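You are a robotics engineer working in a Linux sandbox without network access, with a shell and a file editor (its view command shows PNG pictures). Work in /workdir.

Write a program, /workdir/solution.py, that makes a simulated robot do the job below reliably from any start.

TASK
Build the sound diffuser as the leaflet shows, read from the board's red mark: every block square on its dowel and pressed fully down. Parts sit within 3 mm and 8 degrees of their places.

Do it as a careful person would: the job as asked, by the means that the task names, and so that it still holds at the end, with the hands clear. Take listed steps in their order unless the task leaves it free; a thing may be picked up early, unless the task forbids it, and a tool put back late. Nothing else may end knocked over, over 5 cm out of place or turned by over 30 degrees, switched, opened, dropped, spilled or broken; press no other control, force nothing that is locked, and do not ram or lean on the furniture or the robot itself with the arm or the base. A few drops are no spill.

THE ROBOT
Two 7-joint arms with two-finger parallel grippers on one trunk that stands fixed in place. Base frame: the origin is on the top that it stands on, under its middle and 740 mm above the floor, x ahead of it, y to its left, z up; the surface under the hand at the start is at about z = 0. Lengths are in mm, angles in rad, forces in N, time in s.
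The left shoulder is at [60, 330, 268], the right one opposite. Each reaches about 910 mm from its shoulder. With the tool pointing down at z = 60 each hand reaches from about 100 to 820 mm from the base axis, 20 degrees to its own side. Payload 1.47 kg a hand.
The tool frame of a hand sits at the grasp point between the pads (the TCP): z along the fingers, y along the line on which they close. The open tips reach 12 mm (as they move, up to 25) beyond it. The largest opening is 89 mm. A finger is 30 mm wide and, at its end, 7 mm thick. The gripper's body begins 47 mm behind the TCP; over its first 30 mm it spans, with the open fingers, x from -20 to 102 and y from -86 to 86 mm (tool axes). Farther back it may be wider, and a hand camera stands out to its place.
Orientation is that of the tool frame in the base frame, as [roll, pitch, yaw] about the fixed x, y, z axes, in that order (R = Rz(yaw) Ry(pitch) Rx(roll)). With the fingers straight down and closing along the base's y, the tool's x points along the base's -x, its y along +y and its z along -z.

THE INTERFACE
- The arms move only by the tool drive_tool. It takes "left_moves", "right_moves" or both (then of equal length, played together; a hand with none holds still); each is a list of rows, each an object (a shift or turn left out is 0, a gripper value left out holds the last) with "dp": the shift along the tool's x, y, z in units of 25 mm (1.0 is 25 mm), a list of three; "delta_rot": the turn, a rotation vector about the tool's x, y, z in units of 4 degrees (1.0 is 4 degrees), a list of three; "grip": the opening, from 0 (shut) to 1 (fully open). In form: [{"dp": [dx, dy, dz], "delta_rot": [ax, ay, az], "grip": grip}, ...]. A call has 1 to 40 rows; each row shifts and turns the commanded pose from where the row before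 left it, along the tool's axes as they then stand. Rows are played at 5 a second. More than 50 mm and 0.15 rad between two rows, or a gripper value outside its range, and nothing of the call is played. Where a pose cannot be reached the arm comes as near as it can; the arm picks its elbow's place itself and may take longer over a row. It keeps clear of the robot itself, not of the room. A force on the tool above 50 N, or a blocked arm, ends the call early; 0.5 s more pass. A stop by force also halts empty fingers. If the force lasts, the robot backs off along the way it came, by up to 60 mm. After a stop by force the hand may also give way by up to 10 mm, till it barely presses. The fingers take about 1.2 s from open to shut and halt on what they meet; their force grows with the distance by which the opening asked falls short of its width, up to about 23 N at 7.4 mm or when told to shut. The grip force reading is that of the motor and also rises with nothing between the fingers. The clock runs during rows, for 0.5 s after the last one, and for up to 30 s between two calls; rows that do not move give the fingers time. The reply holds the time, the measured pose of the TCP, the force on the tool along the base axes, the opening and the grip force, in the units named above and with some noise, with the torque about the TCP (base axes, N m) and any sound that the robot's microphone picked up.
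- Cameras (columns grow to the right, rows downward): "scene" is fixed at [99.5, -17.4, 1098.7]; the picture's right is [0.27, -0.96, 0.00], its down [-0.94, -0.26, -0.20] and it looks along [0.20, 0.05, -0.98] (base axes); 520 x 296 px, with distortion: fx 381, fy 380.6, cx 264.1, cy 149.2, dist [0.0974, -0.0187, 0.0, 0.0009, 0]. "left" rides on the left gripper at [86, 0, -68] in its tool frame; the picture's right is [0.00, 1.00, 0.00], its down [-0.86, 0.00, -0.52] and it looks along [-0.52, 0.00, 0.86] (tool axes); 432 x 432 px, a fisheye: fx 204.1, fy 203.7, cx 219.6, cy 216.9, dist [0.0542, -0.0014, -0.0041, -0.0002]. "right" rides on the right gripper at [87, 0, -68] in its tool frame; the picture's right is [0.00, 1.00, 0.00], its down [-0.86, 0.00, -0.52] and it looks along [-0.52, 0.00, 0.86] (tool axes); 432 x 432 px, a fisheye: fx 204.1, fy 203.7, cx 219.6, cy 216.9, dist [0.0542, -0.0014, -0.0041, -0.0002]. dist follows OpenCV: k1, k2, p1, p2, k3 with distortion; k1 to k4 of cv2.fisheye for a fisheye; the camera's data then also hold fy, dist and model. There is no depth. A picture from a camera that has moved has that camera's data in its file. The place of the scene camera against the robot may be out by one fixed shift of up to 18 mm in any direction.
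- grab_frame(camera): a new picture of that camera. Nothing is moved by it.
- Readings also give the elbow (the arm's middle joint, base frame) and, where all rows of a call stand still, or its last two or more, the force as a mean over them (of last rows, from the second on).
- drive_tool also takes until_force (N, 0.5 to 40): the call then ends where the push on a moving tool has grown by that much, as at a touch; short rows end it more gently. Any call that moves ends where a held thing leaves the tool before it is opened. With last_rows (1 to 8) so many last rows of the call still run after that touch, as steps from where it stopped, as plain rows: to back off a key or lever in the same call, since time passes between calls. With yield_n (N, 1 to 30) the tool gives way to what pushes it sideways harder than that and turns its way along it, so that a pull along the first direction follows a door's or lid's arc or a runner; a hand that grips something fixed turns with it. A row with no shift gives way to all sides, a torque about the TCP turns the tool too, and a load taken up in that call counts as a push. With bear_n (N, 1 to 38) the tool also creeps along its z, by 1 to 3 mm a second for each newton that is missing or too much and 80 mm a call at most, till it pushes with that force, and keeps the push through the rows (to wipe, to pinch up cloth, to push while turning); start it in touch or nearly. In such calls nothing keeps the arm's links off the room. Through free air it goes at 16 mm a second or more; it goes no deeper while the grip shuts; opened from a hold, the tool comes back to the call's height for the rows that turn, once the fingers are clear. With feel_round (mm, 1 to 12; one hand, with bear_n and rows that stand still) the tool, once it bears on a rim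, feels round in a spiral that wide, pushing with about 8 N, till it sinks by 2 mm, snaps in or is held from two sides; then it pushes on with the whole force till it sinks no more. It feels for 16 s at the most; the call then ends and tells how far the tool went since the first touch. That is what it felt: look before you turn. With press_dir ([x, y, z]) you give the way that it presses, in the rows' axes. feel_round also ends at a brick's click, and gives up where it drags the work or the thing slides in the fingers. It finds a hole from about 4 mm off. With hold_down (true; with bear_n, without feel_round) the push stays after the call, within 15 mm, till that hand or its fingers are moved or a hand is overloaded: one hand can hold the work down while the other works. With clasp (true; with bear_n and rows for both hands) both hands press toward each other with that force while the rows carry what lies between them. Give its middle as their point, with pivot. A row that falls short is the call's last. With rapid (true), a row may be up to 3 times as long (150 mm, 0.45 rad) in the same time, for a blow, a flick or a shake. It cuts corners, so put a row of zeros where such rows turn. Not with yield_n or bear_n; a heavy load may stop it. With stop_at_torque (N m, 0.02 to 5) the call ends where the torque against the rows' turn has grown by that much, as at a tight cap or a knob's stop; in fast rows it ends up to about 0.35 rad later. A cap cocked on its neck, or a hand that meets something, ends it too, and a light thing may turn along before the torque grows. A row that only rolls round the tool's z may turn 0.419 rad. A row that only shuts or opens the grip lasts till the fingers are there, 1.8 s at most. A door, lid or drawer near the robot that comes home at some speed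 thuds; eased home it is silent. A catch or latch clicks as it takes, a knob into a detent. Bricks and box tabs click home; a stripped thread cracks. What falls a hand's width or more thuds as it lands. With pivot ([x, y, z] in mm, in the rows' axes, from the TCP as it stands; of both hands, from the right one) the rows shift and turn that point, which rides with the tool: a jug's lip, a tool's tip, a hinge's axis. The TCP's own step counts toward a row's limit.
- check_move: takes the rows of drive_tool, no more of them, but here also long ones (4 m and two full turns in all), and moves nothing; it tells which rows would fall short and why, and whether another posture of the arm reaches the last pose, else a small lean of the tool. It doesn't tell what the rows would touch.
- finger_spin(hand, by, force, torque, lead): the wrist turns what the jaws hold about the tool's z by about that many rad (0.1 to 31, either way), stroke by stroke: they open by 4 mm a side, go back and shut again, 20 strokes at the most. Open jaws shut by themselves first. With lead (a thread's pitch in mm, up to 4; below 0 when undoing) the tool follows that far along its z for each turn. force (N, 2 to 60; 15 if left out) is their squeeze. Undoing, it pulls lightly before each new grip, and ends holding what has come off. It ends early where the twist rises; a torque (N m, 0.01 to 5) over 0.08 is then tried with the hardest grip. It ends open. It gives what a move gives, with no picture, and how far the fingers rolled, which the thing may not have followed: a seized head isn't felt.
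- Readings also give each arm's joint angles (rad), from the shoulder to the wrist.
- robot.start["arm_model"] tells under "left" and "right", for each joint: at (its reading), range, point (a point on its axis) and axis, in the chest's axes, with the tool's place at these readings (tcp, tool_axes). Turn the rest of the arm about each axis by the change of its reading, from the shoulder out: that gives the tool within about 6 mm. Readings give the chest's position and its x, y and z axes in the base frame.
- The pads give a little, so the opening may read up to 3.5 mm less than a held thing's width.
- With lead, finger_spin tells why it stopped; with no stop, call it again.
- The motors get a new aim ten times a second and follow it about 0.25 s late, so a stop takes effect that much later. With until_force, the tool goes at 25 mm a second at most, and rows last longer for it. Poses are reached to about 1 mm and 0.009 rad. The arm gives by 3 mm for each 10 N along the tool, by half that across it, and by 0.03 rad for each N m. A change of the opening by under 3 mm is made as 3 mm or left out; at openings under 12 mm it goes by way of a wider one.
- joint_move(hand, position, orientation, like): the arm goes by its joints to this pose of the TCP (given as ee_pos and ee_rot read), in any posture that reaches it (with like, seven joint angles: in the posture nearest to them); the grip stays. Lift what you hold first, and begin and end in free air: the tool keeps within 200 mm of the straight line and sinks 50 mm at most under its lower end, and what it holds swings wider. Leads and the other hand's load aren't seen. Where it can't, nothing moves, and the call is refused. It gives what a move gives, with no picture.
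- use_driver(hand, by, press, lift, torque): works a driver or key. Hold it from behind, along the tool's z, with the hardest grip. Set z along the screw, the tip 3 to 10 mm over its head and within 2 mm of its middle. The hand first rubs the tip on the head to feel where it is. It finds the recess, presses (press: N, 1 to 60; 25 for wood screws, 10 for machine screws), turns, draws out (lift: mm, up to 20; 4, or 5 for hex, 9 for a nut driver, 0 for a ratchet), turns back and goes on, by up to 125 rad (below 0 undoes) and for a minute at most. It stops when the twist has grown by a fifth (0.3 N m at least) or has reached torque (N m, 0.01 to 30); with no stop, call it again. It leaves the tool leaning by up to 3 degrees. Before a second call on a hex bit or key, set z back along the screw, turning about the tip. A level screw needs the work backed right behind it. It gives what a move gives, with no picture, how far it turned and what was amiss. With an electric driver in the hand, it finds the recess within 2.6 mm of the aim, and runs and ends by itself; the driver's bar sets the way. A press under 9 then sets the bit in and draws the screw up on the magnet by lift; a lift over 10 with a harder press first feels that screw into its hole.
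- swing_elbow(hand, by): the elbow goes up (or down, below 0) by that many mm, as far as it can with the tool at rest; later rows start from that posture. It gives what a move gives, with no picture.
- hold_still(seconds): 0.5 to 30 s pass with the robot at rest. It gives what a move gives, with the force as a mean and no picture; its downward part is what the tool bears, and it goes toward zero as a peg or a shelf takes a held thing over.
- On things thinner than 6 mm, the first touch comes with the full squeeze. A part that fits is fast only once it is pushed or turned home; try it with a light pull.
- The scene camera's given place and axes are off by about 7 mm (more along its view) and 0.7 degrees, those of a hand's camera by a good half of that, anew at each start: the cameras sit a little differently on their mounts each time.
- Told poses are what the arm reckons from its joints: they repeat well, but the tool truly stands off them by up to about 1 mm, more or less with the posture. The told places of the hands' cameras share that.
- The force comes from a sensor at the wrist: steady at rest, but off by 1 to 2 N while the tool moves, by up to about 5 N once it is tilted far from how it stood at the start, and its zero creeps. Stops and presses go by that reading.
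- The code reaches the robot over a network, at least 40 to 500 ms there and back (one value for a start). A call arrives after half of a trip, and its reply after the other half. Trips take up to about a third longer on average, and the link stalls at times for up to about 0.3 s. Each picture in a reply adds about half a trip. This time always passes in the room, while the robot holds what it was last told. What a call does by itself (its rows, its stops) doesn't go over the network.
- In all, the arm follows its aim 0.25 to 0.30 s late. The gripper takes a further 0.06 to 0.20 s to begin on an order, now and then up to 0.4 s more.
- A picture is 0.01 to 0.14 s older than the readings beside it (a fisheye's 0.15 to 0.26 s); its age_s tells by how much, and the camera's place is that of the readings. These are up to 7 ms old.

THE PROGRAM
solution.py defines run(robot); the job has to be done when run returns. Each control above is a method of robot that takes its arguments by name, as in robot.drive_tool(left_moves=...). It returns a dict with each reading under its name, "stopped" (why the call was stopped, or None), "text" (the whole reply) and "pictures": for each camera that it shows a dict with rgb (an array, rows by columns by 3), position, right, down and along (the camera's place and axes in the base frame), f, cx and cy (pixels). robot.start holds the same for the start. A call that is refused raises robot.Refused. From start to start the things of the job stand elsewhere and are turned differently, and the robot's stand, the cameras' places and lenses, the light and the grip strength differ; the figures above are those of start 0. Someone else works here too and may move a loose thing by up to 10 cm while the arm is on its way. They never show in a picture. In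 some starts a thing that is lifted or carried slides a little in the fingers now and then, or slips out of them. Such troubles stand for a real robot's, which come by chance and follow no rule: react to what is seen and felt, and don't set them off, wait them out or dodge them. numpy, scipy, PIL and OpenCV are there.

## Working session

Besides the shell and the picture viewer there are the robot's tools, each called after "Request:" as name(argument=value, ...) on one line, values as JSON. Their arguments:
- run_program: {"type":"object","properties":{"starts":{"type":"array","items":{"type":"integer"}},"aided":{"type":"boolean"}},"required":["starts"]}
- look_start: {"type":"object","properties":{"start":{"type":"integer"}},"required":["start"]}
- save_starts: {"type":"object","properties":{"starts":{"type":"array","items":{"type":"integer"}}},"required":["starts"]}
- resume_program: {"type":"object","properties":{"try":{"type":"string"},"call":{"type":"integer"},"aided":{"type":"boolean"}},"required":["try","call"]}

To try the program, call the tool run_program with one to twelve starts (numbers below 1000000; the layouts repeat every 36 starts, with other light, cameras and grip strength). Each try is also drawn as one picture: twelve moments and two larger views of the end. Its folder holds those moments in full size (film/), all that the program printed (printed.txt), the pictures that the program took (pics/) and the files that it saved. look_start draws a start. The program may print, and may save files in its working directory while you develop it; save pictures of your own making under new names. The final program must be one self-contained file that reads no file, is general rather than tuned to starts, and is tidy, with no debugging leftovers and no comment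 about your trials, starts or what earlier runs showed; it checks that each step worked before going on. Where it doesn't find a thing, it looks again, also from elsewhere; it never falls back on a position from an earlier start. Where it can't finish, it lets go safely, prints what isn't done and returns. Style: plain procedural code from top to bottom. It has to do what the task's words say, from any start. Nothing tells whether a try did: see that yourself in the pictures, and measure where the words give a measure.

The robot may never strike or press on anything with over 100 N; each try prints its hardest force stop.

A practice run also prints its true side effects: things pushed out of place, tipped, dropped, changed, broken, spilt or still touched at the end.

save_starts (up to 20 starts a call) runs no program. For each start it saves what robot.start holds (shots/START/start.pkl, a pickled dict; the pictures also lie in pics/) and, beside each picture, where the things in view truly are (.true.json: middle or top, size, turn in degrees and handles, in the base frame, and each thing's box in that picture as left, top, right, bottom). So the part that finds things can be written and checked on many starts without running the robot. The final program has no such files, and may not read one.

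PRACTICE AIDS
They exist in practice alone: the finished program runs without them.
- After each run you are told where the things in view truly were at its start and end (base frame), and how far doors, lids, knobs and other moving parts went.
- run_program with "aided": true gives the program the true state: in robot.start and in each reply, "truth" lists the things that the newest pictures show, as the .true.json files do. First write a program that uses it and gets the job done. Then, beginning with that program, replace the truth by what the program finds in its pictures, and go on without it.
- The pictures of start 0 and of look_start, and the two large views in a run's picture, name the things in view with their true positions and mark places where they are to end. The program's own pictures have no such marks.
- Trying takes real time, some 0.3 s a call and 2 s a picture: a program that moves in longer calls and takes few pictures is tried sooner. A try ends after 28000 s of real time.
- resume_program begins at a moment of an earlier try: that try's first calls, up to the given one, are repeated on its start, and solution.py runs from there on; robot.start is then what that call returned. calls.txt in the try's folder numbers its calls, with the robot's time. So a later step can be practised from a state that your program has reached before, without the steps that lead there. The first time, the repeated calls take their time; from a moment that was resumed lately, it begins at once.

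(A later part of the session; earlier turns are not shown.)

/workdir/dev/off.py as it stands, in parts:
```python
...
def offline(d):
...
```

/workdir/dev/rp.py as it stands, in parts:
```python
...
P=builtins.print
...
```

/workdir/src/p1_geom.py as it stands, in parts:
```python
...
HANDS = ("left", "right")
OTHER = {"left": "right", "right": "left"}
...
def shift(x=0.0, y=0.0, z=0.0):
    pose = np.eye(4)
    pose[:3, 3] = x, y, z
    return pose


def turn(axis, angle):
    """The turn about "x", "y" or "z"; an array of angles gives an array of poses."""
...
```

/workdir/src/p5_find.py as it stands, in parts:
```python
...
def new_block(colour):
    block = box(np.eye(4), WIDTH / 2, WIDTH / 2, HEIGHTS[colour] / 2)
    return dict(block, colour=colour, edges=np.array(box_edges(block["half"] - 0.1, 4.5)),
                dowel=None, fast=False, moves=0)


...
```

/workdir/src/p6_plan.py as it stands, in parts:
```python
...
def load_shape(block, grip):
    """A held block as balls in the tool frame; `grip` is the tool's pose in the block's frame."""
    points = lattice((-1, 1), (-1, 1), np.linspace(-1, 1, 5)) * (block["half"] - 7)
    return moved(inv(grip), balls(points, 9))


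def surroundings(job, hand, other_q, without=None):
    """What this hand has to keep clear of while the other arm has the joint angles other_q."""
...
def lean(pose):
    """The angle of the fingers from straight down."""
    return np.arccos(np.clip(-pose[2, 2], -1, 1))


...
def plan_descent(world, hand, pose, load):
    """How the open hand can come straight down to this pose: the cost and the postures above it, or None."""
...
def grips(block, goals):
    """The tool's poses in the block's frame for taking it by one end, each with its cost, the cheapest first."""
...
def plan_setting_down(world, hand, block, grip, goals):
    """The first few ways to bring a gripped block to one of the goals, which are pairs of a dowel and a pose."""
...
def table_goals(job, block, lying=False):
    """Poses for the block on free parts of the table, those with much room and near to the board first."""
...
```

```bash
cd /workdir/dev && cat > q10.py <<'E'
from off import *
import off
job,V=offline('018_start55')
job['blocks']=[]; pickle.dump(job,open('/workdir/dev/job55.pkl','wb'))
b=new_block('grey'); b['pose']=shift(380,-43,18.7)@turn('z',np.arctan2(-.94,-.35))@turn('y',np.pi/2); job['blocks']=[b]
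G=table_goals(job,b); P(len(G),[g[1][:2,3] for g in G[::4]])
for h in HANDS:
  w=surroundings(job,h,job['rest'][OTHER[h]],b)
  for c,g in grips(b,G)[:44]:
    p=plan_descent(w,h,b['pose']@g,load_shape(b,g))
    if p: P(h,'%.1f'%c,g[:3,3],round(np.degrees(lean(b['pose']@g))),round(np.degrees(lean(G[0][1]@g))),p and round(p['cost'],1),len(plan_setting_down(w,h,b,g,G)))
E
python3 q10.py
```

```text
  guess grey [ 366.7  -113.29   52.97] 0.482567488796682
40 [array([305., -95.]), array([425., 280.]), array([230., -80.]), array([ 380., -110.]), array([350., 295.]), array([155., -65.]), array([425., 355.]), array([275., 325.]), array([350., 370.]), array([ 410., -185.])]
left 5.5 [-12.1    0.    58.08] 32 58 3.5 4
left 5.5 [-12.1    0.    58.08] 32 58 3.9 4
left 5.5 [-14.27   0.    47.5 ] 0 90 0.2 0
left 5.5 [-14.27   0.    47.5 ] 0 90 0.2 0
left 5.5 [-13.41   0.    54.9 ] 20 70 2.1 4
left 5.5 [-13.41   0.    54.9 ] 20 70 2.5 4
left 7.5 [-12.03  -0.    60.84] 65 25 2.0 4
left 7.5 [-14.19   0.    60.99] 55 35 1.9 4
left 7.5 [-16.09   0.    60.27] 45 45 1.7 4
right 5.5 [-12.1    0.    58.08] 32 58 5.6 4
right 5.5 [-12.1    0.    58.08] 32 58 5.4 4
right 5.5 [-14.27   0.    47.5 ] 0 90 0.7 0
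right 5.5 [-14.27   0.    47.5 ] 0 90 0.2 0
right 5.5 [-13.41   0.    54.9 ] 20 70 3.0 4
right 5.5 [-13.41   0.    54.9 ] 20 70 3.0 4
right 7.5 [-12.03  -0.    60.84] 65 25 2.6 4
right 7.5 [-16.09   0.    60.27] 45 45 2.7 4
```

```bash
cd /workdir; wc -l src/*; cat src/p1*.py src/p2*.py src/p3*.py
```

```text
   80 src/p1_geom.py
   94 src/p2_arm.py
  110 src/p3_cam.py
  143 src/p4_fit.py
  179 src/p5_find.py
  252 src/p6_plan.py
  111 src/p7_act.py
  140 src/p8_stock.py
  292 src/p9_main.py
 1401 total
"""Builds the sound diffuser: reads the leaflet, then sets each block on its dowel, the shortest first.

Lengths are in mm, angles in rad. A pose is a 4 x 4 matrix. A thing is a dict with the pose of its
middle and its half sizes. All that is known about the robot and the table is kept in the dict `job`.
"""
import itertools

import cv2
import numpy as np
from numpy.linalg import inv, norm
from scipy import ndimage
from scipy.spatial import KDTree
from scipy.spatial.distance import cdist
from scipy.spatial.transform import Rotation

HANDS = ("left", "right")
OTHER = {"left": "right", "right": "left"}


# ---------------------------------------------------------------- geometry

def shift(x=0.0, y=0.0, z=0.0):
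    pose = np.eye(4)
    pose[:3, 3] = x, y, z
    return pose


def turn(axis, angle):
    """The turn about "x", "y" or "z"; an array of angles gives an array of poses."""
    i, j = {"x": (1, 2), "y": (2, 0), "z": (0, 1)}[axis]
    pose = np.tile(np.eye(4), np.shape(angle) + (1, 1))
    pose[..., i, i] = pose[..., j, j] = np.cos(angle)
    pose[..., j, i] = np.sin(angle)
    pose[..., i, j] = -pose[..., j, i]
    return pose


def twist(step):
    """The pose for a shift and a rotation vector."""
    pose = shift(*step[:3])
    pose[:3, :3] = cv2.Rodrigues(np.asarray(step[3:], float))[0]
    return pose


def put(pose, points):
    return np.asarray(points, float) @ pose[..., :3, :3].swapaxes(-1, -2) + pose[..., None, :3, 3]


def rotvec(pose):
    return Rotation.from_matrix(pose[:3, :3]).as_rotvec()


def yaw_of(pose):
    return np.arctan2(pose[1, 0], pose[0, 0])


def wrap(angle, period=2 * np.pi):
    return (angle + period / 2) % period - period / 2


def lattice(*axes):
    return np.stack(np.meshgrid(*axes, indexing="ij"), -1).reshape(-1, len(axes)).astype(float)


def box(pose, *half):
    return {"pose": pose, "half": np.array(half, float)}


def box_distances(boxes, points):
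    """Signed distances, boxes by points."""
    local = put(inv(np.array([b["pose"] for b in boxes])), points)
    out = np.abs(local) - np.array([b["half"] for b in boxes])[:, None]
    return norm(np.maximum(out, 0), axis=2) + np.minimum(out.max(2), 0)


def pointing_down(x, y, z, yaw):
    """A tool pose with the fingers down and the camera on the side that yaw points to."""
    return shift(x, y, z) @ turn("z", yaw) @ turn("x", np.pi)


# ---------------------------------------------------------------- the arms
# The figures are the right arm's, stretched upward from its shoulder; the left is its mirror image.

MIRROR = {"right": np.eye(4), "left": np.diag([1.0, -1, 1, 1])}
SHOULDER = shift(60, -330, 268)
JOINT_AXES = "zyzyzyz"
JOINT_POINTS = np.array([[0, 0, 0], [0, 0, 0], [0, 0, 293], [52.5, 0, 293],
                         [-25, 0, 635.5], [-25, 0, 635.5], [-101, 0, 732.5]])
TOOL_AT_ZERO = shift(-101, 0, 882.3) @ turn("z", np.pi)
JOINT_LOW = np.array([-2.8, -1.85, -2.8, 0.65, -2.85, -1.5, -2.7])
JOINT_HIGH = np.array([2.8, 1.9, 2.8, 3.08, 2.85, 2.9, 2.7])
LINK_TUBES = [  # link, radius, centre line
    (0, 46, [(0, 0, -260), (0, 0, -100)]),
    (1, 48, [(0, 0, -100), (0, 0, 0), (0, 75, 0)]),
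    (2, 48, [(0, 75, 0), (0, 75, 105), (0, 0, 105), (0, 0, 200)]),
    (3, 45, [(0, 0, 200), (52, 0, 293), (52, -75, 293)]),
    (4, 42, [(52, -75, 293), (-25, -70, 365), (-25, 0, 365), (-25, 0, 480)]),
    (5, 40, [(-25, 0, 480), (-25, 0, 520), (-25, -55, 590), (-25, -55, 635)]),
    (6, 42, [(-25, 30, 635), (-25, 0, 635), (-101, 0, 640), (-101, 0, 720)])]


def link_poses(q):
    """How each link of the right arm has moved from its place at zero, the base first."""
    poses = [SHOULDER]
    for axis, point, angle in zip(JOINT_AXES, JOINT_POINTS, q):
        poses.append(poses[-1] @ shift(*point) @ turn(axis, angle) @ shift(*-point))
    return poses


def tool_pose(hand, q):
    return MIRROR[hand] @ link_poses(q)[7] @ TOOL_AT_ZERO @ MIRROR[hand]


def postures(hand, pose):
    """All joint angles that give the tool this pose, in steps of the last joint."""
    goal = inv(SHOULDER) @ MIRROR[hand] @ pose @ MIRROR[hand]
    q7 = np.arctan2(goal[1, 3], goal[0, 3]) - yaw_of(goal) + np.radians(np.arange(720) // 2)
    side = np.resize([1, -1], len(q7))
    hand_link = goal @ turn("z", np.pi - q7) @ shift(*JOINT_POINTS[5] - TOOL_AT_ZERO[:3, 3])
    wx, wy, wz = np.einsum("nij,ni->jn", hand_link[:, :3, :3], hand_link[:, :3, 3])
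    upper, fore = np.diff(JOINT_POINTS[[1, 3, 5]] @ [1j, 0, 1])
    with np.errstate(invalid="ignore"):
        reach = wx ** 2 + wy ** 2 + wz ** 2 - abs(upper) ** 2 - abs(fore) ** 2
        q4 = np.angle(upper / fore) + np.arccos(reach / (2 * abs(upper * fore)))
        along = (upper * np.exp(-1j * q4) + fore).real
        q6 = side * np.arccos(along / np.hypot(wx, wz)) - np.arctan2(wx, wz)
    q5 = np.arctan2(wy, -wx * np.cos(q6) - wz * np.sin(q6))
    r = hand_link @ turn("y", -q6) @ turn("z", -q5) @ turn("y", -q4)
    q = np.stack([np.arctan2(r[:, 1, 2], r[:, 0, 2]), np.arccos(np.clip(r[:, 2, 2], -1, 1)),
                  np.arctan2(r[:, 2, 1], -r[:, 2, 0]), q4, q5, q6, q7], 1)
    q = wrap(np.vstack([q, q * [1, -1, 1, 1, 1, 1, 1] + [np.pi, 0, np.pi, 0, 0, 0, 0]]))
    return q[((q > JOINT_LOW) & (q < JOINT_HIGH)).all(1)]


def balls(points, radius):
    return np.column_stack([points, np.full(len(points), radius)])


def tube(line, radius):
    return balls(np.vstack([np.linspace(a, b, int(norm(np.subtract(b, a)) / (0.7 * radius)) + 2)
                            for a, b in zip(line, line[1:])]), radius)


def moved(pose, shape):
    return np.column_stack([put(pose, shape[:, :3]), shape[:, 3]])


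LINK_SHAPES = [tube(line, radius) for _, radius, line in LINK_TUBES]


def arm_shapes(hand, q):
    """Each link of the arm as balls (x, y, z, radius)."""
    return [moved(MIRROR[hand] @ pose, shape) for pose, shape in zip(link_poses(q), LINK_SHAPES)]


def tip_reach(opening):
    """How far the finger tips reach beyond the TCP."""
    return np.sqrt(55 ** 2 - (opening / 2 - 9) ** 2) - 29.9


def gripper_shape(opening):
    """The gripper as balls in the tool frame."""
    pad, tip = opening / 2, tip_reach(opening)
    x, outer, up = lattice(np.linspace(-15, 15, 7), [0, 1], np.linspace(0.5, 58, 9)).T
    finger = balls(np.column_stack([x, pad + 0.5 + outer * (6 + 0.47 * up), tip - up]), 0.5)
    knuckle = tube([(0, pad + 22, tip - 56), (0, pad + 38, tip - 78), (0, 45, -85)], 11)
    side = np.vstack([finger, knuckle])
    return np.vstack([side, side * [1, -1, 1, 1],
                      balls(lattice([-5, 10], np.linspace(-40, 40, 7), [-62, -80]), 16),
                      balls(lattice([-8, 8], [-27, 0, 27], [-102, -130, -160]), 30),
                      tube([(-40, 0, -92), (-40, 0, -105)], 20),
                      tube([(37, 0, -120), (88, 0, -86), (88, 0, -76)], 20)])


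# ---------------------------------------------------------------- pictures

MOUNT = shift(86, 0, -68) @ turn("z", np.pi / 2) @ turn("x", np.radians(-31.16))


def told_pose(reading, hand):
    pose = shift(*reading[hand + "_ee_pos"])
    pose[:3, :3] = Rotation.from_euler("xyz", reading[hand + "_ee_rot"]).as_matrix()
    return pose


def camera_pose(view):
    return view["tool"] @ view["camera"]["mount"]


def through_lens(view, points):
    """The pixels of points that are given in the camera's frame."""
    lens, (k1, k2, k3, k4) = view["lens"], view["lens"]["dist"]
    off_axis = np.hypot(points[..., 0], points[..., 1]) + 1e-9
    angle = np.arctan2(off_axis, points[..., 2])
    a2 = angle * angle
    scale = view["camera"]["zoom"] * angle * (1 + a2 * (k1 + a2 * (k2 + a2 * (k3 + a2 * k4)))) / off_axis
    return points[..., :2] * scale[..., None] * [lens["f"], lens["fy"]] + [lens["cx"], lens["cy"]]


def project(view, points):
    return through_lens(view, put(inv(camera_pose(view)), points))


def sample(image, pixels):
    """Interpolates the image at an array of pixels; outside of the image the value is 0."""
    flat = pixels.reshape(-1, 2).astype(np.float32)
    values = cv2.remap(image, np.resize(flat, (len(flat) // 256 + 1, 256, 2)), None, cv2.INTER_LINEAR)
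    return values.reshape((-1,) + image.shape[2:])[:len(flat)].reshape(pixels.shape[:-1] + image.shape[2:])


def ramp(value, low, high):
    return np.clip((value - low) / (high - low), 0, 1).astype(np.float32)


def colour_maps(rgb):
    """How well each pixel suits each colour, from 0 to 1, judged against the table's wood."""
    red, green, blue = cv2.split(np.log(cv2.GaussianBlur(rgb, (0, 0), 1.0) + 4))
    table = (red - blue > 0.35) & (green > np.median(green) - 0.3)
    warm, yellow, light = (c - np.median(c[table]) if table.any() else c
                           for c in (red - green, green - blue, (red + green + blue) / 3))
    hue = warm - 0.7 * yellow
    wood = ramp(np.abs(hue + 0.02), 0.13, 0.08) * ramp(yellow, -0.27, -0.18)
    neutral = ramp(np.abs(warm + 0.25), 0.16, 0.1) * ramp(yellow, -0.18, -0.27)
    standing_out = light - cv2.blur(light * wood, (91, 91)) / (cv2.blur(wood, (91, 91)) + 1e-3)
    return {"wood": wood, "grey": neutral, "teal": ramp(warm, -0.4, -0.55) * ramp(yellow, -0.65, -0.5),
            "brown": ramp(hue, 0.04, 0.09) * ramp(warm, -0.18, -0.1) * ramp(warm, 0.45, 0.3),
            "beige": wood * (0.3 + 0.7 * ramp(standing_out, 0.1, 0.28)),
            "red": ramp(hue, 0.25, 0.35)}


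def edge_directions(rgb):
    """The direction of the edge at each pixel as a vector of its doubled angle, short where it is faint."""
    dx, dy = (cv2.Sobel(rgb, -1, *order) / 8 for order in ((1, 0), (0, 1)))
    xx, yy, xy = (dx * dx).sum(2), (dy * dy).sum(2), (dx * dy).sum(2)
    faint = 0.07 * (rgb.mean(2) + 35)
    return cv2.GaussianBlur(np.dstack([yy - xx, -2 * xy]) / (xx + yy + faint ** 2)[..., None], (0, 0), 0.8)


def make_view(camera, picture, tool, body):
    """A picture with all that is worked out from it. `body` is the robot as balls."""
    rgb = picture["rgb"].astype(np.float32)
    view = {"camera": camera, "lens": picture, "tool": tool, "rgb": cv2.GaussianBlur(rgb, (0, 0), 0.7)}
    view.update(colour_maps(rgb), directions=edge_directions(view["rgb"]))
    view["open"] = cv2.circle(np.zeros(rgb.shape[:2], np.float32), (int(picture["cx"]), int(picture["cy"])),
                              int(1.13 * picture["f"]), 1, -1)
    body = moved(inv(camera_pose(view)), body)
    distance = norm(body[:, :3], axis=1)
    ahead = (distance > 2 * body[:, 3]) & (body[:, 2] > 0)
    sizes = picture["f"] * (1.1 * body[:, 3] + 5) / distance
    for pixel, size in zip(through_lens(view, body[ahead, :3]), sizes[ahead]):
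        cv2.circle(view["open"], (int(pixel[0]), int(pixel[1])), int(size), 0, -1)
    return view


def hidden(boxes, eye, points):
    """Which of the points the boxes hide from the eye."""
    if not boxes:
        return np.zeros(len(points), bool)
    into = inv(np.array([b["pose"] for b in boxes]))
    half = np.array([b["half"] for b in boxes])[:, None] + 0.4
    start = put(into, eye[None])
    way = put(into, points) - start + 1e-9
    enter, leave = ((sign * np.sign(way) * half - start) / way for sign in (-1, 1))
    return (np.maximum(enter.max(2), 0) < np.minimum(leave.min(2), 0.99)).any(0)


def nearest_views(views, point, count):
    """The views that see the point best."""
    seeing = [v for v in views if sample(v["open"], project(v, point[None]))[0] > 0.5]
    distances = np.array([norm(camera_pose(v)[:3, 3] - point) for v in seeing])
    return [seeing[k] for rank, k in enumerate(distances.argsort()[:count])
            if rank < 2 or distances[k] < 1.4 * distances.min()]


def votes(views, colour, points):
    """The share of the views that see this colour at each point; nearer views count for more."""
    total = weights = 0
    for view in views:
        values = sample(np.dstack([view[colour], view["open"]]), project(view, points))
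        weight = values[..., 1] * (400 / norm(points - camera_pose(view)[:3, 3], axis=-1)) ** 4
        total, weights = total + weight * values[..., 0], weights + weight
    return total / (weights + 0.05)
```

```bash
cd /workdir; cat src/p4*.py src/p5*.py
```

```text
# ---------------------------------------------------------------- fitting things to pictures
# A thing's "edges" are rows of a point, the edge's direction and the normals of the faces that meet there.

ON_TABLE = np.array([15, 15, 1e-4, 1e-6, 1e-6, 0.3])  # how far a pose may be off: x, y, z and turns
LEVEL = np.array([15, 15, 3, 1e-6, 1e-6, 0.3])
IN_FINGERS = np.array([6, 1, 6, 0.003, 0.1, 0.01])
ANYHOW = np.array([8, 8, 8, 0.2, 0.2, 0.2])
CAMERA_SLACK = np.array([4, 4, 4, 0.01, 0.01, 0.01, 0.01])  # the same for a mount, and for the focal length


def line_edges(start, end, normals, step):
    count = max(2, round(norm(np.subtract(end, start)) / step))
    direction = np.subtract(end, start) / norm(np.subtract(end, start))
    return [[point, direction, *normals] for point in np.linspace(start, end, count + 2)[1:-1]]


def box_edges(half, step):
    edges = []
    for axis, sign_a, sign_b in itertools.product(range(3), (-1, 1), (-1, 1)):
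        along, a, b = np.roll(np.eye(3), axis, 0) * [[1], [sign_a], [sign_b]]
        edges += line_edges((a + b - along) * half, (a + b + along) * half, (a, b), step)
    return edges


def printed_edges(middle, half, step):
    """The outline of a rectangle on a thing's upper face."""
    corners = middle + np.array([[1, 1, 0], [-1, 1, 0], [-1, -1, 0], [1, -1, 0]]) * [*half, 0]
    return [edge for a, b in zip(corners, np.roll(corners, 1, 0))
            for edge in line_edges(a, b, ((0, 0, 1), (0, 0, 1)), step)]


def edges_in_view(view, edges, pose):
    """For one pose or many: the edge points' pixels, their directions there, and whether they face the camera."""
    seen_as = inv(camera_pose(view)) @ pose
    pixels = through_lens(view, put(seen_as, edges[:, 0]))
    along = through_lens(view, put(seen_as, edges[:, 0] + edges[:, 1])) - pixels
    eye = inv(seen_as)[..., :3, 3]
    facing = [eye @ edges[:, i].T > (edges[:, 0] * edges[:, i]).sum(1) for i in (2, 3)]
    return pixels, along / (norm(along, axis=-1, keepdims=True) + 1e-9), facing[0] | facing[1]


def measure_edges(view, thing, others, reach):
    """Looks across each visible edge for the picture's edge, up to `reach` pixels away.

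    Returns the points, the normals in the picture, the offsets along them and the edges' contrast.
    """
    pixels, along, visible = edges_in_view(view, thing["edges"], thing["pose"])
    points = put(thing["pose"], thing["edges"][:, 0])
    visible &= sample(view["open"], pixels) > 0.9
    visible &= ((pixels > reach + 2) & (pixels < len(view["open"]) - reach - 3)).all(1)
    visible[visible] = ~hidden([b for b in others if b is not thing], camera_pose(view)[:3, 3], points[visible])
    normals = along[visible, ::-1] * [1, -1]
    steps = np.arange(-reach - 1.5, reach + 1.6, 0.25)
    profile = sample(view["rgb"], pixels[visible, None] + normals[:, None] * steps[:, None])
    slope, steps = norm(profile[:, 4:] - profile[:, :-4], axis=2), steps[2:-2]
    peak = (slope * np.exp(-0.5 * (steps / reach) ** 2)).argmax(1)
    near = slope * (np.abs(steps - steps[peak, None]) <= 1.5)
    top = np.maximum(near - 0.7 * near.max(1, keepdims=True), 1e-6)
    return points[visible], normals, top @ steps / top.sum(1), near.max(1) * 110 / (profile.mean((1, 2)) + 35)


def support(thing, views, others):
    """The share of the thing's visible edge points that the pictures bear out, and how many are visible."""
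    hits = [np.zeros(0, bool)]
    for view in views:
        _, _, offsets, contrast = measure_edges(view, thing, others, 3)
        hits.append((np.abs(offsets) < 1) & (contrast > 4))
    hits = np.concatenate(hits)
    return hits.sum() / max(len(hits), 1), len(hits)


def fit(things, views, others, slack, reaches=(5, 3, 2, 1.5, 1.5), cameras=()):
    """Moves the things, and the mounts of the given cameras, till their edges lie on the pictures' edges."""
    spread = np.concatenate([slack] * len(things) + [CAMERA_SLACK] * len(cameras))
    first = {id(camera): 6 * len(things) + 7 * k for k, camera in enumerate(cameras)}
    gone = np.zeros(len(spread))
    for reach in reaches:
        matrix, pull = np.diag(spread ** -2.0), -gone / spread ** 2
        for (k, thing), view in itertools.product(enumerate(things), views):
            points, normals, offsets, contrast = measure_edges(view, thing, others, reach)
            pixels, eye = project(view, points), camera_pose(view)
            slope = np.column_stack([((project(view, points + d) - pixels) * normals).sum(1) for d in np.eye(3)])
            rows = [slope, np.cross(points - thing["pose"][:3, 3], slope)]
            columns = list(range(6 * k, 6 * k + 6))
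            if id(view["camera"]) in first:
                zoom = ((pixels - [view["lens"]["cx"], view["lens"]["cy"]]) * normals).sum(1)
                rows += [-slope @ eye[:3, :3], -np.cross(points - eye[:3, 3], slope) @ eye[:3, :3], zoom]
                columns += range(first[id(view["camera"])], first[id(view["camera"])] + 7)
            rows = np.column_stack(rows)
            weights = ramp(contrast, 3, 12) / (1 + (3 * offsets / reach) ** 2) ** 2
            matrix[np.ix_(columns, columns)] += rows.T @ (rows * weights[:, None])
            pull[columns] += rows.T @ (offsets * weights)
        step = np.linalg.solve(matrix, pull)
        gone += step
        for thing, change in zip(things, step[:6 * len(things)].reshape(-1, 6)):
            middle = thing["pose"][:3, 3]
            thing["pose"] = shift(*middle) @ twist(change) @ shift(*-middle) @ thing["pose"]
        for camera, change in zip(cameras, step[6 * len(things):].reshape(-1, 7)):
            camera.update(mount=camera["mount"] @ twist(change[:6]), zoom=camera["zoom"] * (1 + change[6]))


def likeness(thing, poses, views):
    """How well the thing's edges and colour would suit the pictures at each of many poses, from 0 to 1."""
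    inside = lattice(*[(-0.6, 0, 0.6)] * 3) * thing["half"]
    sums = np.zeros((4, len(poses)))
    for view in views:
        pixels, along, facing = edges_in_view(view, thing["edges"][::2], poses)
        found = sample(view["directions"], pixels)
        agreement = found[..., 0] * (2 * along[..., 0] ** 2 - 1) + found[..., 1] * 2 * along.prod(-1)
        weights = facing * sample(view["open"], pixels)
        pixels = project(view, put(poses, inside))
        shown = sample(view["open"], pixels)
        colour = sample(view[thing["colour"]], pixels)
        sums += [(agreement * weights).sum(1), weights.sum(1), (colour * shown).sum(1), shown.sum(1)]
    return np.maximum(sums[0] / (sums[1] + 5), 0) * sums[2] / (sums[3] + 1)


def take_likeliest(thing, poses, views):
    scores = likeness(thing, poses, views)
    thing["pose"] = poses[scores.argmax()]
    return scores.max()


def search(thing, views, spreads):
    """Moves the thing to the likeliest of random poses, scattered round the best so far by each spread in turn."""
    chance = np.random.default_rng(0)
    best = thing["pose"][None]
    for spread in spreads:
        poses, steps = np.resize(best, (2000, 4, 4)), chance.normal(0, spread, (2000, 6))
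        poses[:, :3, 3] += steps[:, :3]
        poses[:, :3, :3] = Rotation.from_rotvec(steps[:, 3:]).as_matrix() @ poses[:, :3, :3]
        poses = np.vstack([best, poses])
        best = poses[np.argsort(-likeness(thing, poses, views))[:40]]
    thing["pose"] = best[0]


def poses_on_table(xs, ys, z, yaws):
    x, y, yaw = lattice(xs, ys, yaws).T
    poses = turn("z", yaw)
    poses[:, 0, 3], poses[:, 1, 3], poses[:, 2, 3] = x, y, z
    return poses


# ---------------------------------------------------------------- finding the things

HEIGHTS = {"beige": 30, "teal": 55, "brown": 80, "grey": 105}  # in the order of the leaflet's steps
WIDTH = 37
PLATE = np.array([110, 95, 10.5])  # the board's half sizes; its red mark lies along the side of -y
MARK = np.array([0, -85.7, PLATE[2]])
DOWELS = lattice(np.arange(-2, 3) * 38, np.arange(-1.5, 2) * 38 + 5, [PLATE[2]])
DOWEL_LENGTH, DOWEL_RADIUS = 11, 3.5
SHEET = np.array([210, 150, 0])  # the leaflet's half sizes
PLAN, PLAN_SCALE = np.array([126, -86.2, 0]), np.array([0.543, 0.543, 0])  # its drawing "from above"
CELL = 4
TABLE = np.stack(np.meshgrid(np.arange(-60, 860, CELL), np.arange(-1100, 800, CELL), [0.0],
                             indexing="ij"), -1)[:, :, 0]


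def new_block(colour):
    block = box(np.eye(4), WIDTH / 2, WIDTH / 2, HEIGHTS[colour] / 2)
    return dict(block, colour=colour, edges=np.array(box_edges(block["half"] - 0.1, 4.5)),
                dowel=None, fast=False, moves=0)


def new_board():
    edges = box_edges(PLATE, 8) + printed_edges(MARK, (35.3, 6), 5)
    for dowel, rim in itertools.product(DOWELS, turn("z", np.arange(8) * np.pi / 4)):
        outward, along = rim[:3, 0], rim[:3, 1]
        edges.append([dowel + [0, 0, DOWEL_LENGTH] + DOWEL_RADIUS * outward, along, -outward, -outward])
    return dict(box(shift(z=PLATE[2]), *PLATE), colour="grey", edges=np.array(edges), mark=MARK, scale=1)


def new_leaflet():
    edges = printed_edges(np.zeros(3), SHEET[:2], 20) + printed_edges(PLAN, (PLAN_SCALE * PLATE)[:2], 5)
    return dict(box(shift(z=135) @ turn("x", np.pi / 3), *SHEET), colour="grey", edges=np.array(edges),
                mark=PLAN + PLAN_SCALE * MARK, scale=PLAN_SCALE[0])


def spots(views, colour, heights, size, count):
    """The likeliest places of patches of this colour and size at these heights over the table."""
    layers = np.array([TABLE + [0, 0, height] for height in heights])
    share = np.array([votes(views, colour, layer) for layer in layers])
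    narrow, wide = (ndimage.gaussian_filter(share, (0, blur / CELL, blur / CELL)) for blur in (size / 4, 25))
    blob = narrow - 0.8 * wide
    peaks = (blob == ndimage.maximum_filter(blob, 30 // CELL)) & (blob > 0.12) & (share > 0.25)
    return layers[peaks][np.argsort(-blob[peaks])[:count]]


def find_by_mark(views, model, others):
    """The board or the leaflet, told by its red mark and its edges, or None."""
    found = []
    mark = put(model["pose"], [model["mark"]])[0]
    for spot in spots(views, "red", [mark[2]], 16, 8):
        thing, near = dict(model), nearest_views(views, spot, 3)
        steps = np.arange(-24, 25, 4) * model["scale"]
        poses = poses_on_table(spot[0] + steps, spot[1] + steps, spot[2], np.arange(0, 6.28, 0.07))
        redness = votes(near, "red", put(poses, lattice(np.arange(-30, 31, 10), [0], [0]) * model["scale"]))
        take_likeliest(thing, poses[np.argsort(-redness.mean(1))[:400]] @ shift(*-mark) @ model["pose"], near)
        fit([thing], near, others, ON_TABLE, (8, 8, 5, 5, 3, 2))
        found.append((likeness(thing, thing["pose"][None], near)[0], thing))
    score, thing = max(found, key=lambda entry: entry[0], default=(0, None))
    return thing if score > 0.2 else None


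def read_pattern(views, leaflet, others):
    """The colour that the leaflet shows for each dowel, or None if it can't be read without doubt."""
    names = list(HEIGHTS)
    cells = PLAN + PLAN_SCALE * (DOWELS[:, None] + lattice((-7, 0, 7), (-7, 0, 7), [0]))
    points = put(leaflet["pose"], cells.reshape(-1, 3))
    shares = np.zeros((len(DOWELS), len(names)))
    for view in nearest_views(views, points.mean(0), 4):
        pixels = project(view, points)
        shown = sample(view["open"], pixels) * ~hidden(others, camera_pose(view)[:3, 3], points)
        for k, name in enumerate(names):
            colour = sample(view["wood" if name == "beige" else name], pixels)
            shares[:, k] += (shown * colour).reshape(len(DOWELS), -1).mean(1)
    pattern = [names[k] for k in shares.argmax(1)]
    clear = (shares.max(1) > 0.6 * shares.sum(1) + 0.1).all()
    return pattern if clear and all(pattern.count(name) == 5 for name in names) else None


def unexplained(view, things, margin):
    """The view with the things' outlines, widened by `margin` mm, taken out of its open part."""
    rest = view["open"].copy()
    for thing in things:
        corners = lattice(*[(-1, -0.5, 0, 0.5, 1)] * 3) * (thing["half"] + margin)
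        pixels = project(view, put(thing["pose"], corners))
        cv2.fillConvexPoly(rest, cv2.convexHull(pixels.round().astype(np.int32)), 0)
    return dict(view, open=rest)


def table_ends(views):
    """The x and the y at which the table's wood ends at the back wall and at the right wall."""
    patches = ndimage.label(ndimage.binary_opening(votes(views, "wood", TABLE) > 0.5, iterations=2))[0]
    wood = patches == np.bincount(patches[patches > 0]).argmax()
    return TABLE[wood.sum(1) > 120 / CELL, 0, 0].max(), TABLE[0, wood.sum(0) > 250 / CELL, 1].min()


def find_clutter(views, known, ground):
    """Points that fill whatever else stands on these points of the table."""
    views = [unexplained(view, known, 5) for view in views]
    for view in views:
        view["strange"] = cv2.dilate((1 - view["wood"]) * view["open"], np.ones((3, 3)))
    layers = []
    for height in range(4, 280, 8):
        share = votes(views, "strange", ground + [0, 0, height])
        layers.append(ground[share > 0.7] + [0, 0, height])
        ground = ground[share > (0.3 if height < 30 else 0.7)]
    return np.vstack(layers)


def overlap(a, b):
    """How deep two things reach into each other."""
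    return -box_distances([b], put(a["pose"], lattice(*[(-1, -0.5, 0, 0.5, 1)] * 3) * a["half"])).min()


def certainty(block, views, others):
    return likeness(block, block["pose"][None], views)[0] * support(block, views, others)[0]


def surest(found, known):
    """The found blocks in the order of their certainty, without those that reach into something surer."""
    blocks = []
    for block in sorted(found, key=lambda b: -b["certainty"]):
        if all(overlap(block, other) < 4 for other in known + blocks):
            blocks.append(block)
    return blocks


def find_standing(views, colour, known):
    """Blocks of this colour that seem to stand on the table and are not among the known things."""
    found = []
    for spot in spots(views, colour, [HEIGHTS[colour]], WIDTH, 16):
        if box_distances(known, spot[None] * [1, 1, 0.5]).min() < 8:
            continue
        block, near = new_block(colour), nearest_views(views, spot, 4)
        steps = np.arange(-12, 13, 4)
        poses = poses_on_table(spot[0] + steps, spot[1] + steps, spot[2] / 2, np.arange(7) * np.pi / 14)
        if take_likeliest(block, poses, near) > 0.1:
            fit([block], near, known, ON_TABLE, (3, 2, 1.5))
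            found.append(dict(block, certainty=certainty(block, near, known)))
    return surest(found, known)


def fit_fallen(views, colour, spot, known):
    """The block of this colour, turned any way, that best suits the pictures near this spot."""
    near, found = nearest_views(views, spot, 4), []
    for attitude, tumble in ((0, 0.02), (np.pi / 2, 0.02), (0, 2)):
        block = dict(new_block(colour), pose=shift(*spot) @ turn("y", attitude))
        search(block, near, [[8, 8, 12, tumble, tumble, 2]] + [ANYHOW * scale for scale in (0.5, 0.3, 0.15)])
        fit([block], near, known, ANYHOW)
        found.append(dict(block, certainty=certainty(block, near, known)))
    return max(found, key=lambda b: b["certainty"])


def find_fallen(views, colour, known, room):
    """Blocks of this colour that seem to lie anywhere in the room and are not among the known things."""
    alike = [thing for thing in known if "dowel" in thing and thing["colour"] == colour]
    rest = [dict(view, **{colour: view[colour] * unexplained(view, alike, 1)["open"]}) for view in views]
    places = spots(rest, colour, range(20, 150, 14), WIDTH, 60)
    places = places[box_distances(known + room, places).min(0) > 8]
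    return surest([fit_fallen(views, colour, spot, known) for spot in places[:6]], known + room)


def hole_darkness(block, views, others):
    """How much darker the middle of the block's underside is than the rest; 0.15 if no view shows it."""
    points = put(block["pose"], lattice((0, -11, 11), (0, -11, 11), [-block["half"][2]]))
    total, weights = 0.15 * 0.01, 0.01
    for view in nearest_views(views, points[0], 5):
        eye = camera_pose(view)[:3, 3]
        facing = (points[0] - eye) @ block["pose"][:3, 2] / norm(points[0] - eye)
        if facing > 0.25 and not hidden(others, eye, points).any():
            light = np.log(sample(view["rgb"], project(view, points)).mean(1) + 4)
            total, weights = total + facing * (np.median(light[1:]) - light[0]), weights + facing
    return total / weights


def with_hole_below(block, views, others):
    """The block with its frame turned so that its z points away from the end with the hole."""
    return max(block, dict(block, pose=block["pose"] @ turn("x", np.pi)), key=lambda b: hole_darkness(b, views, others))
```

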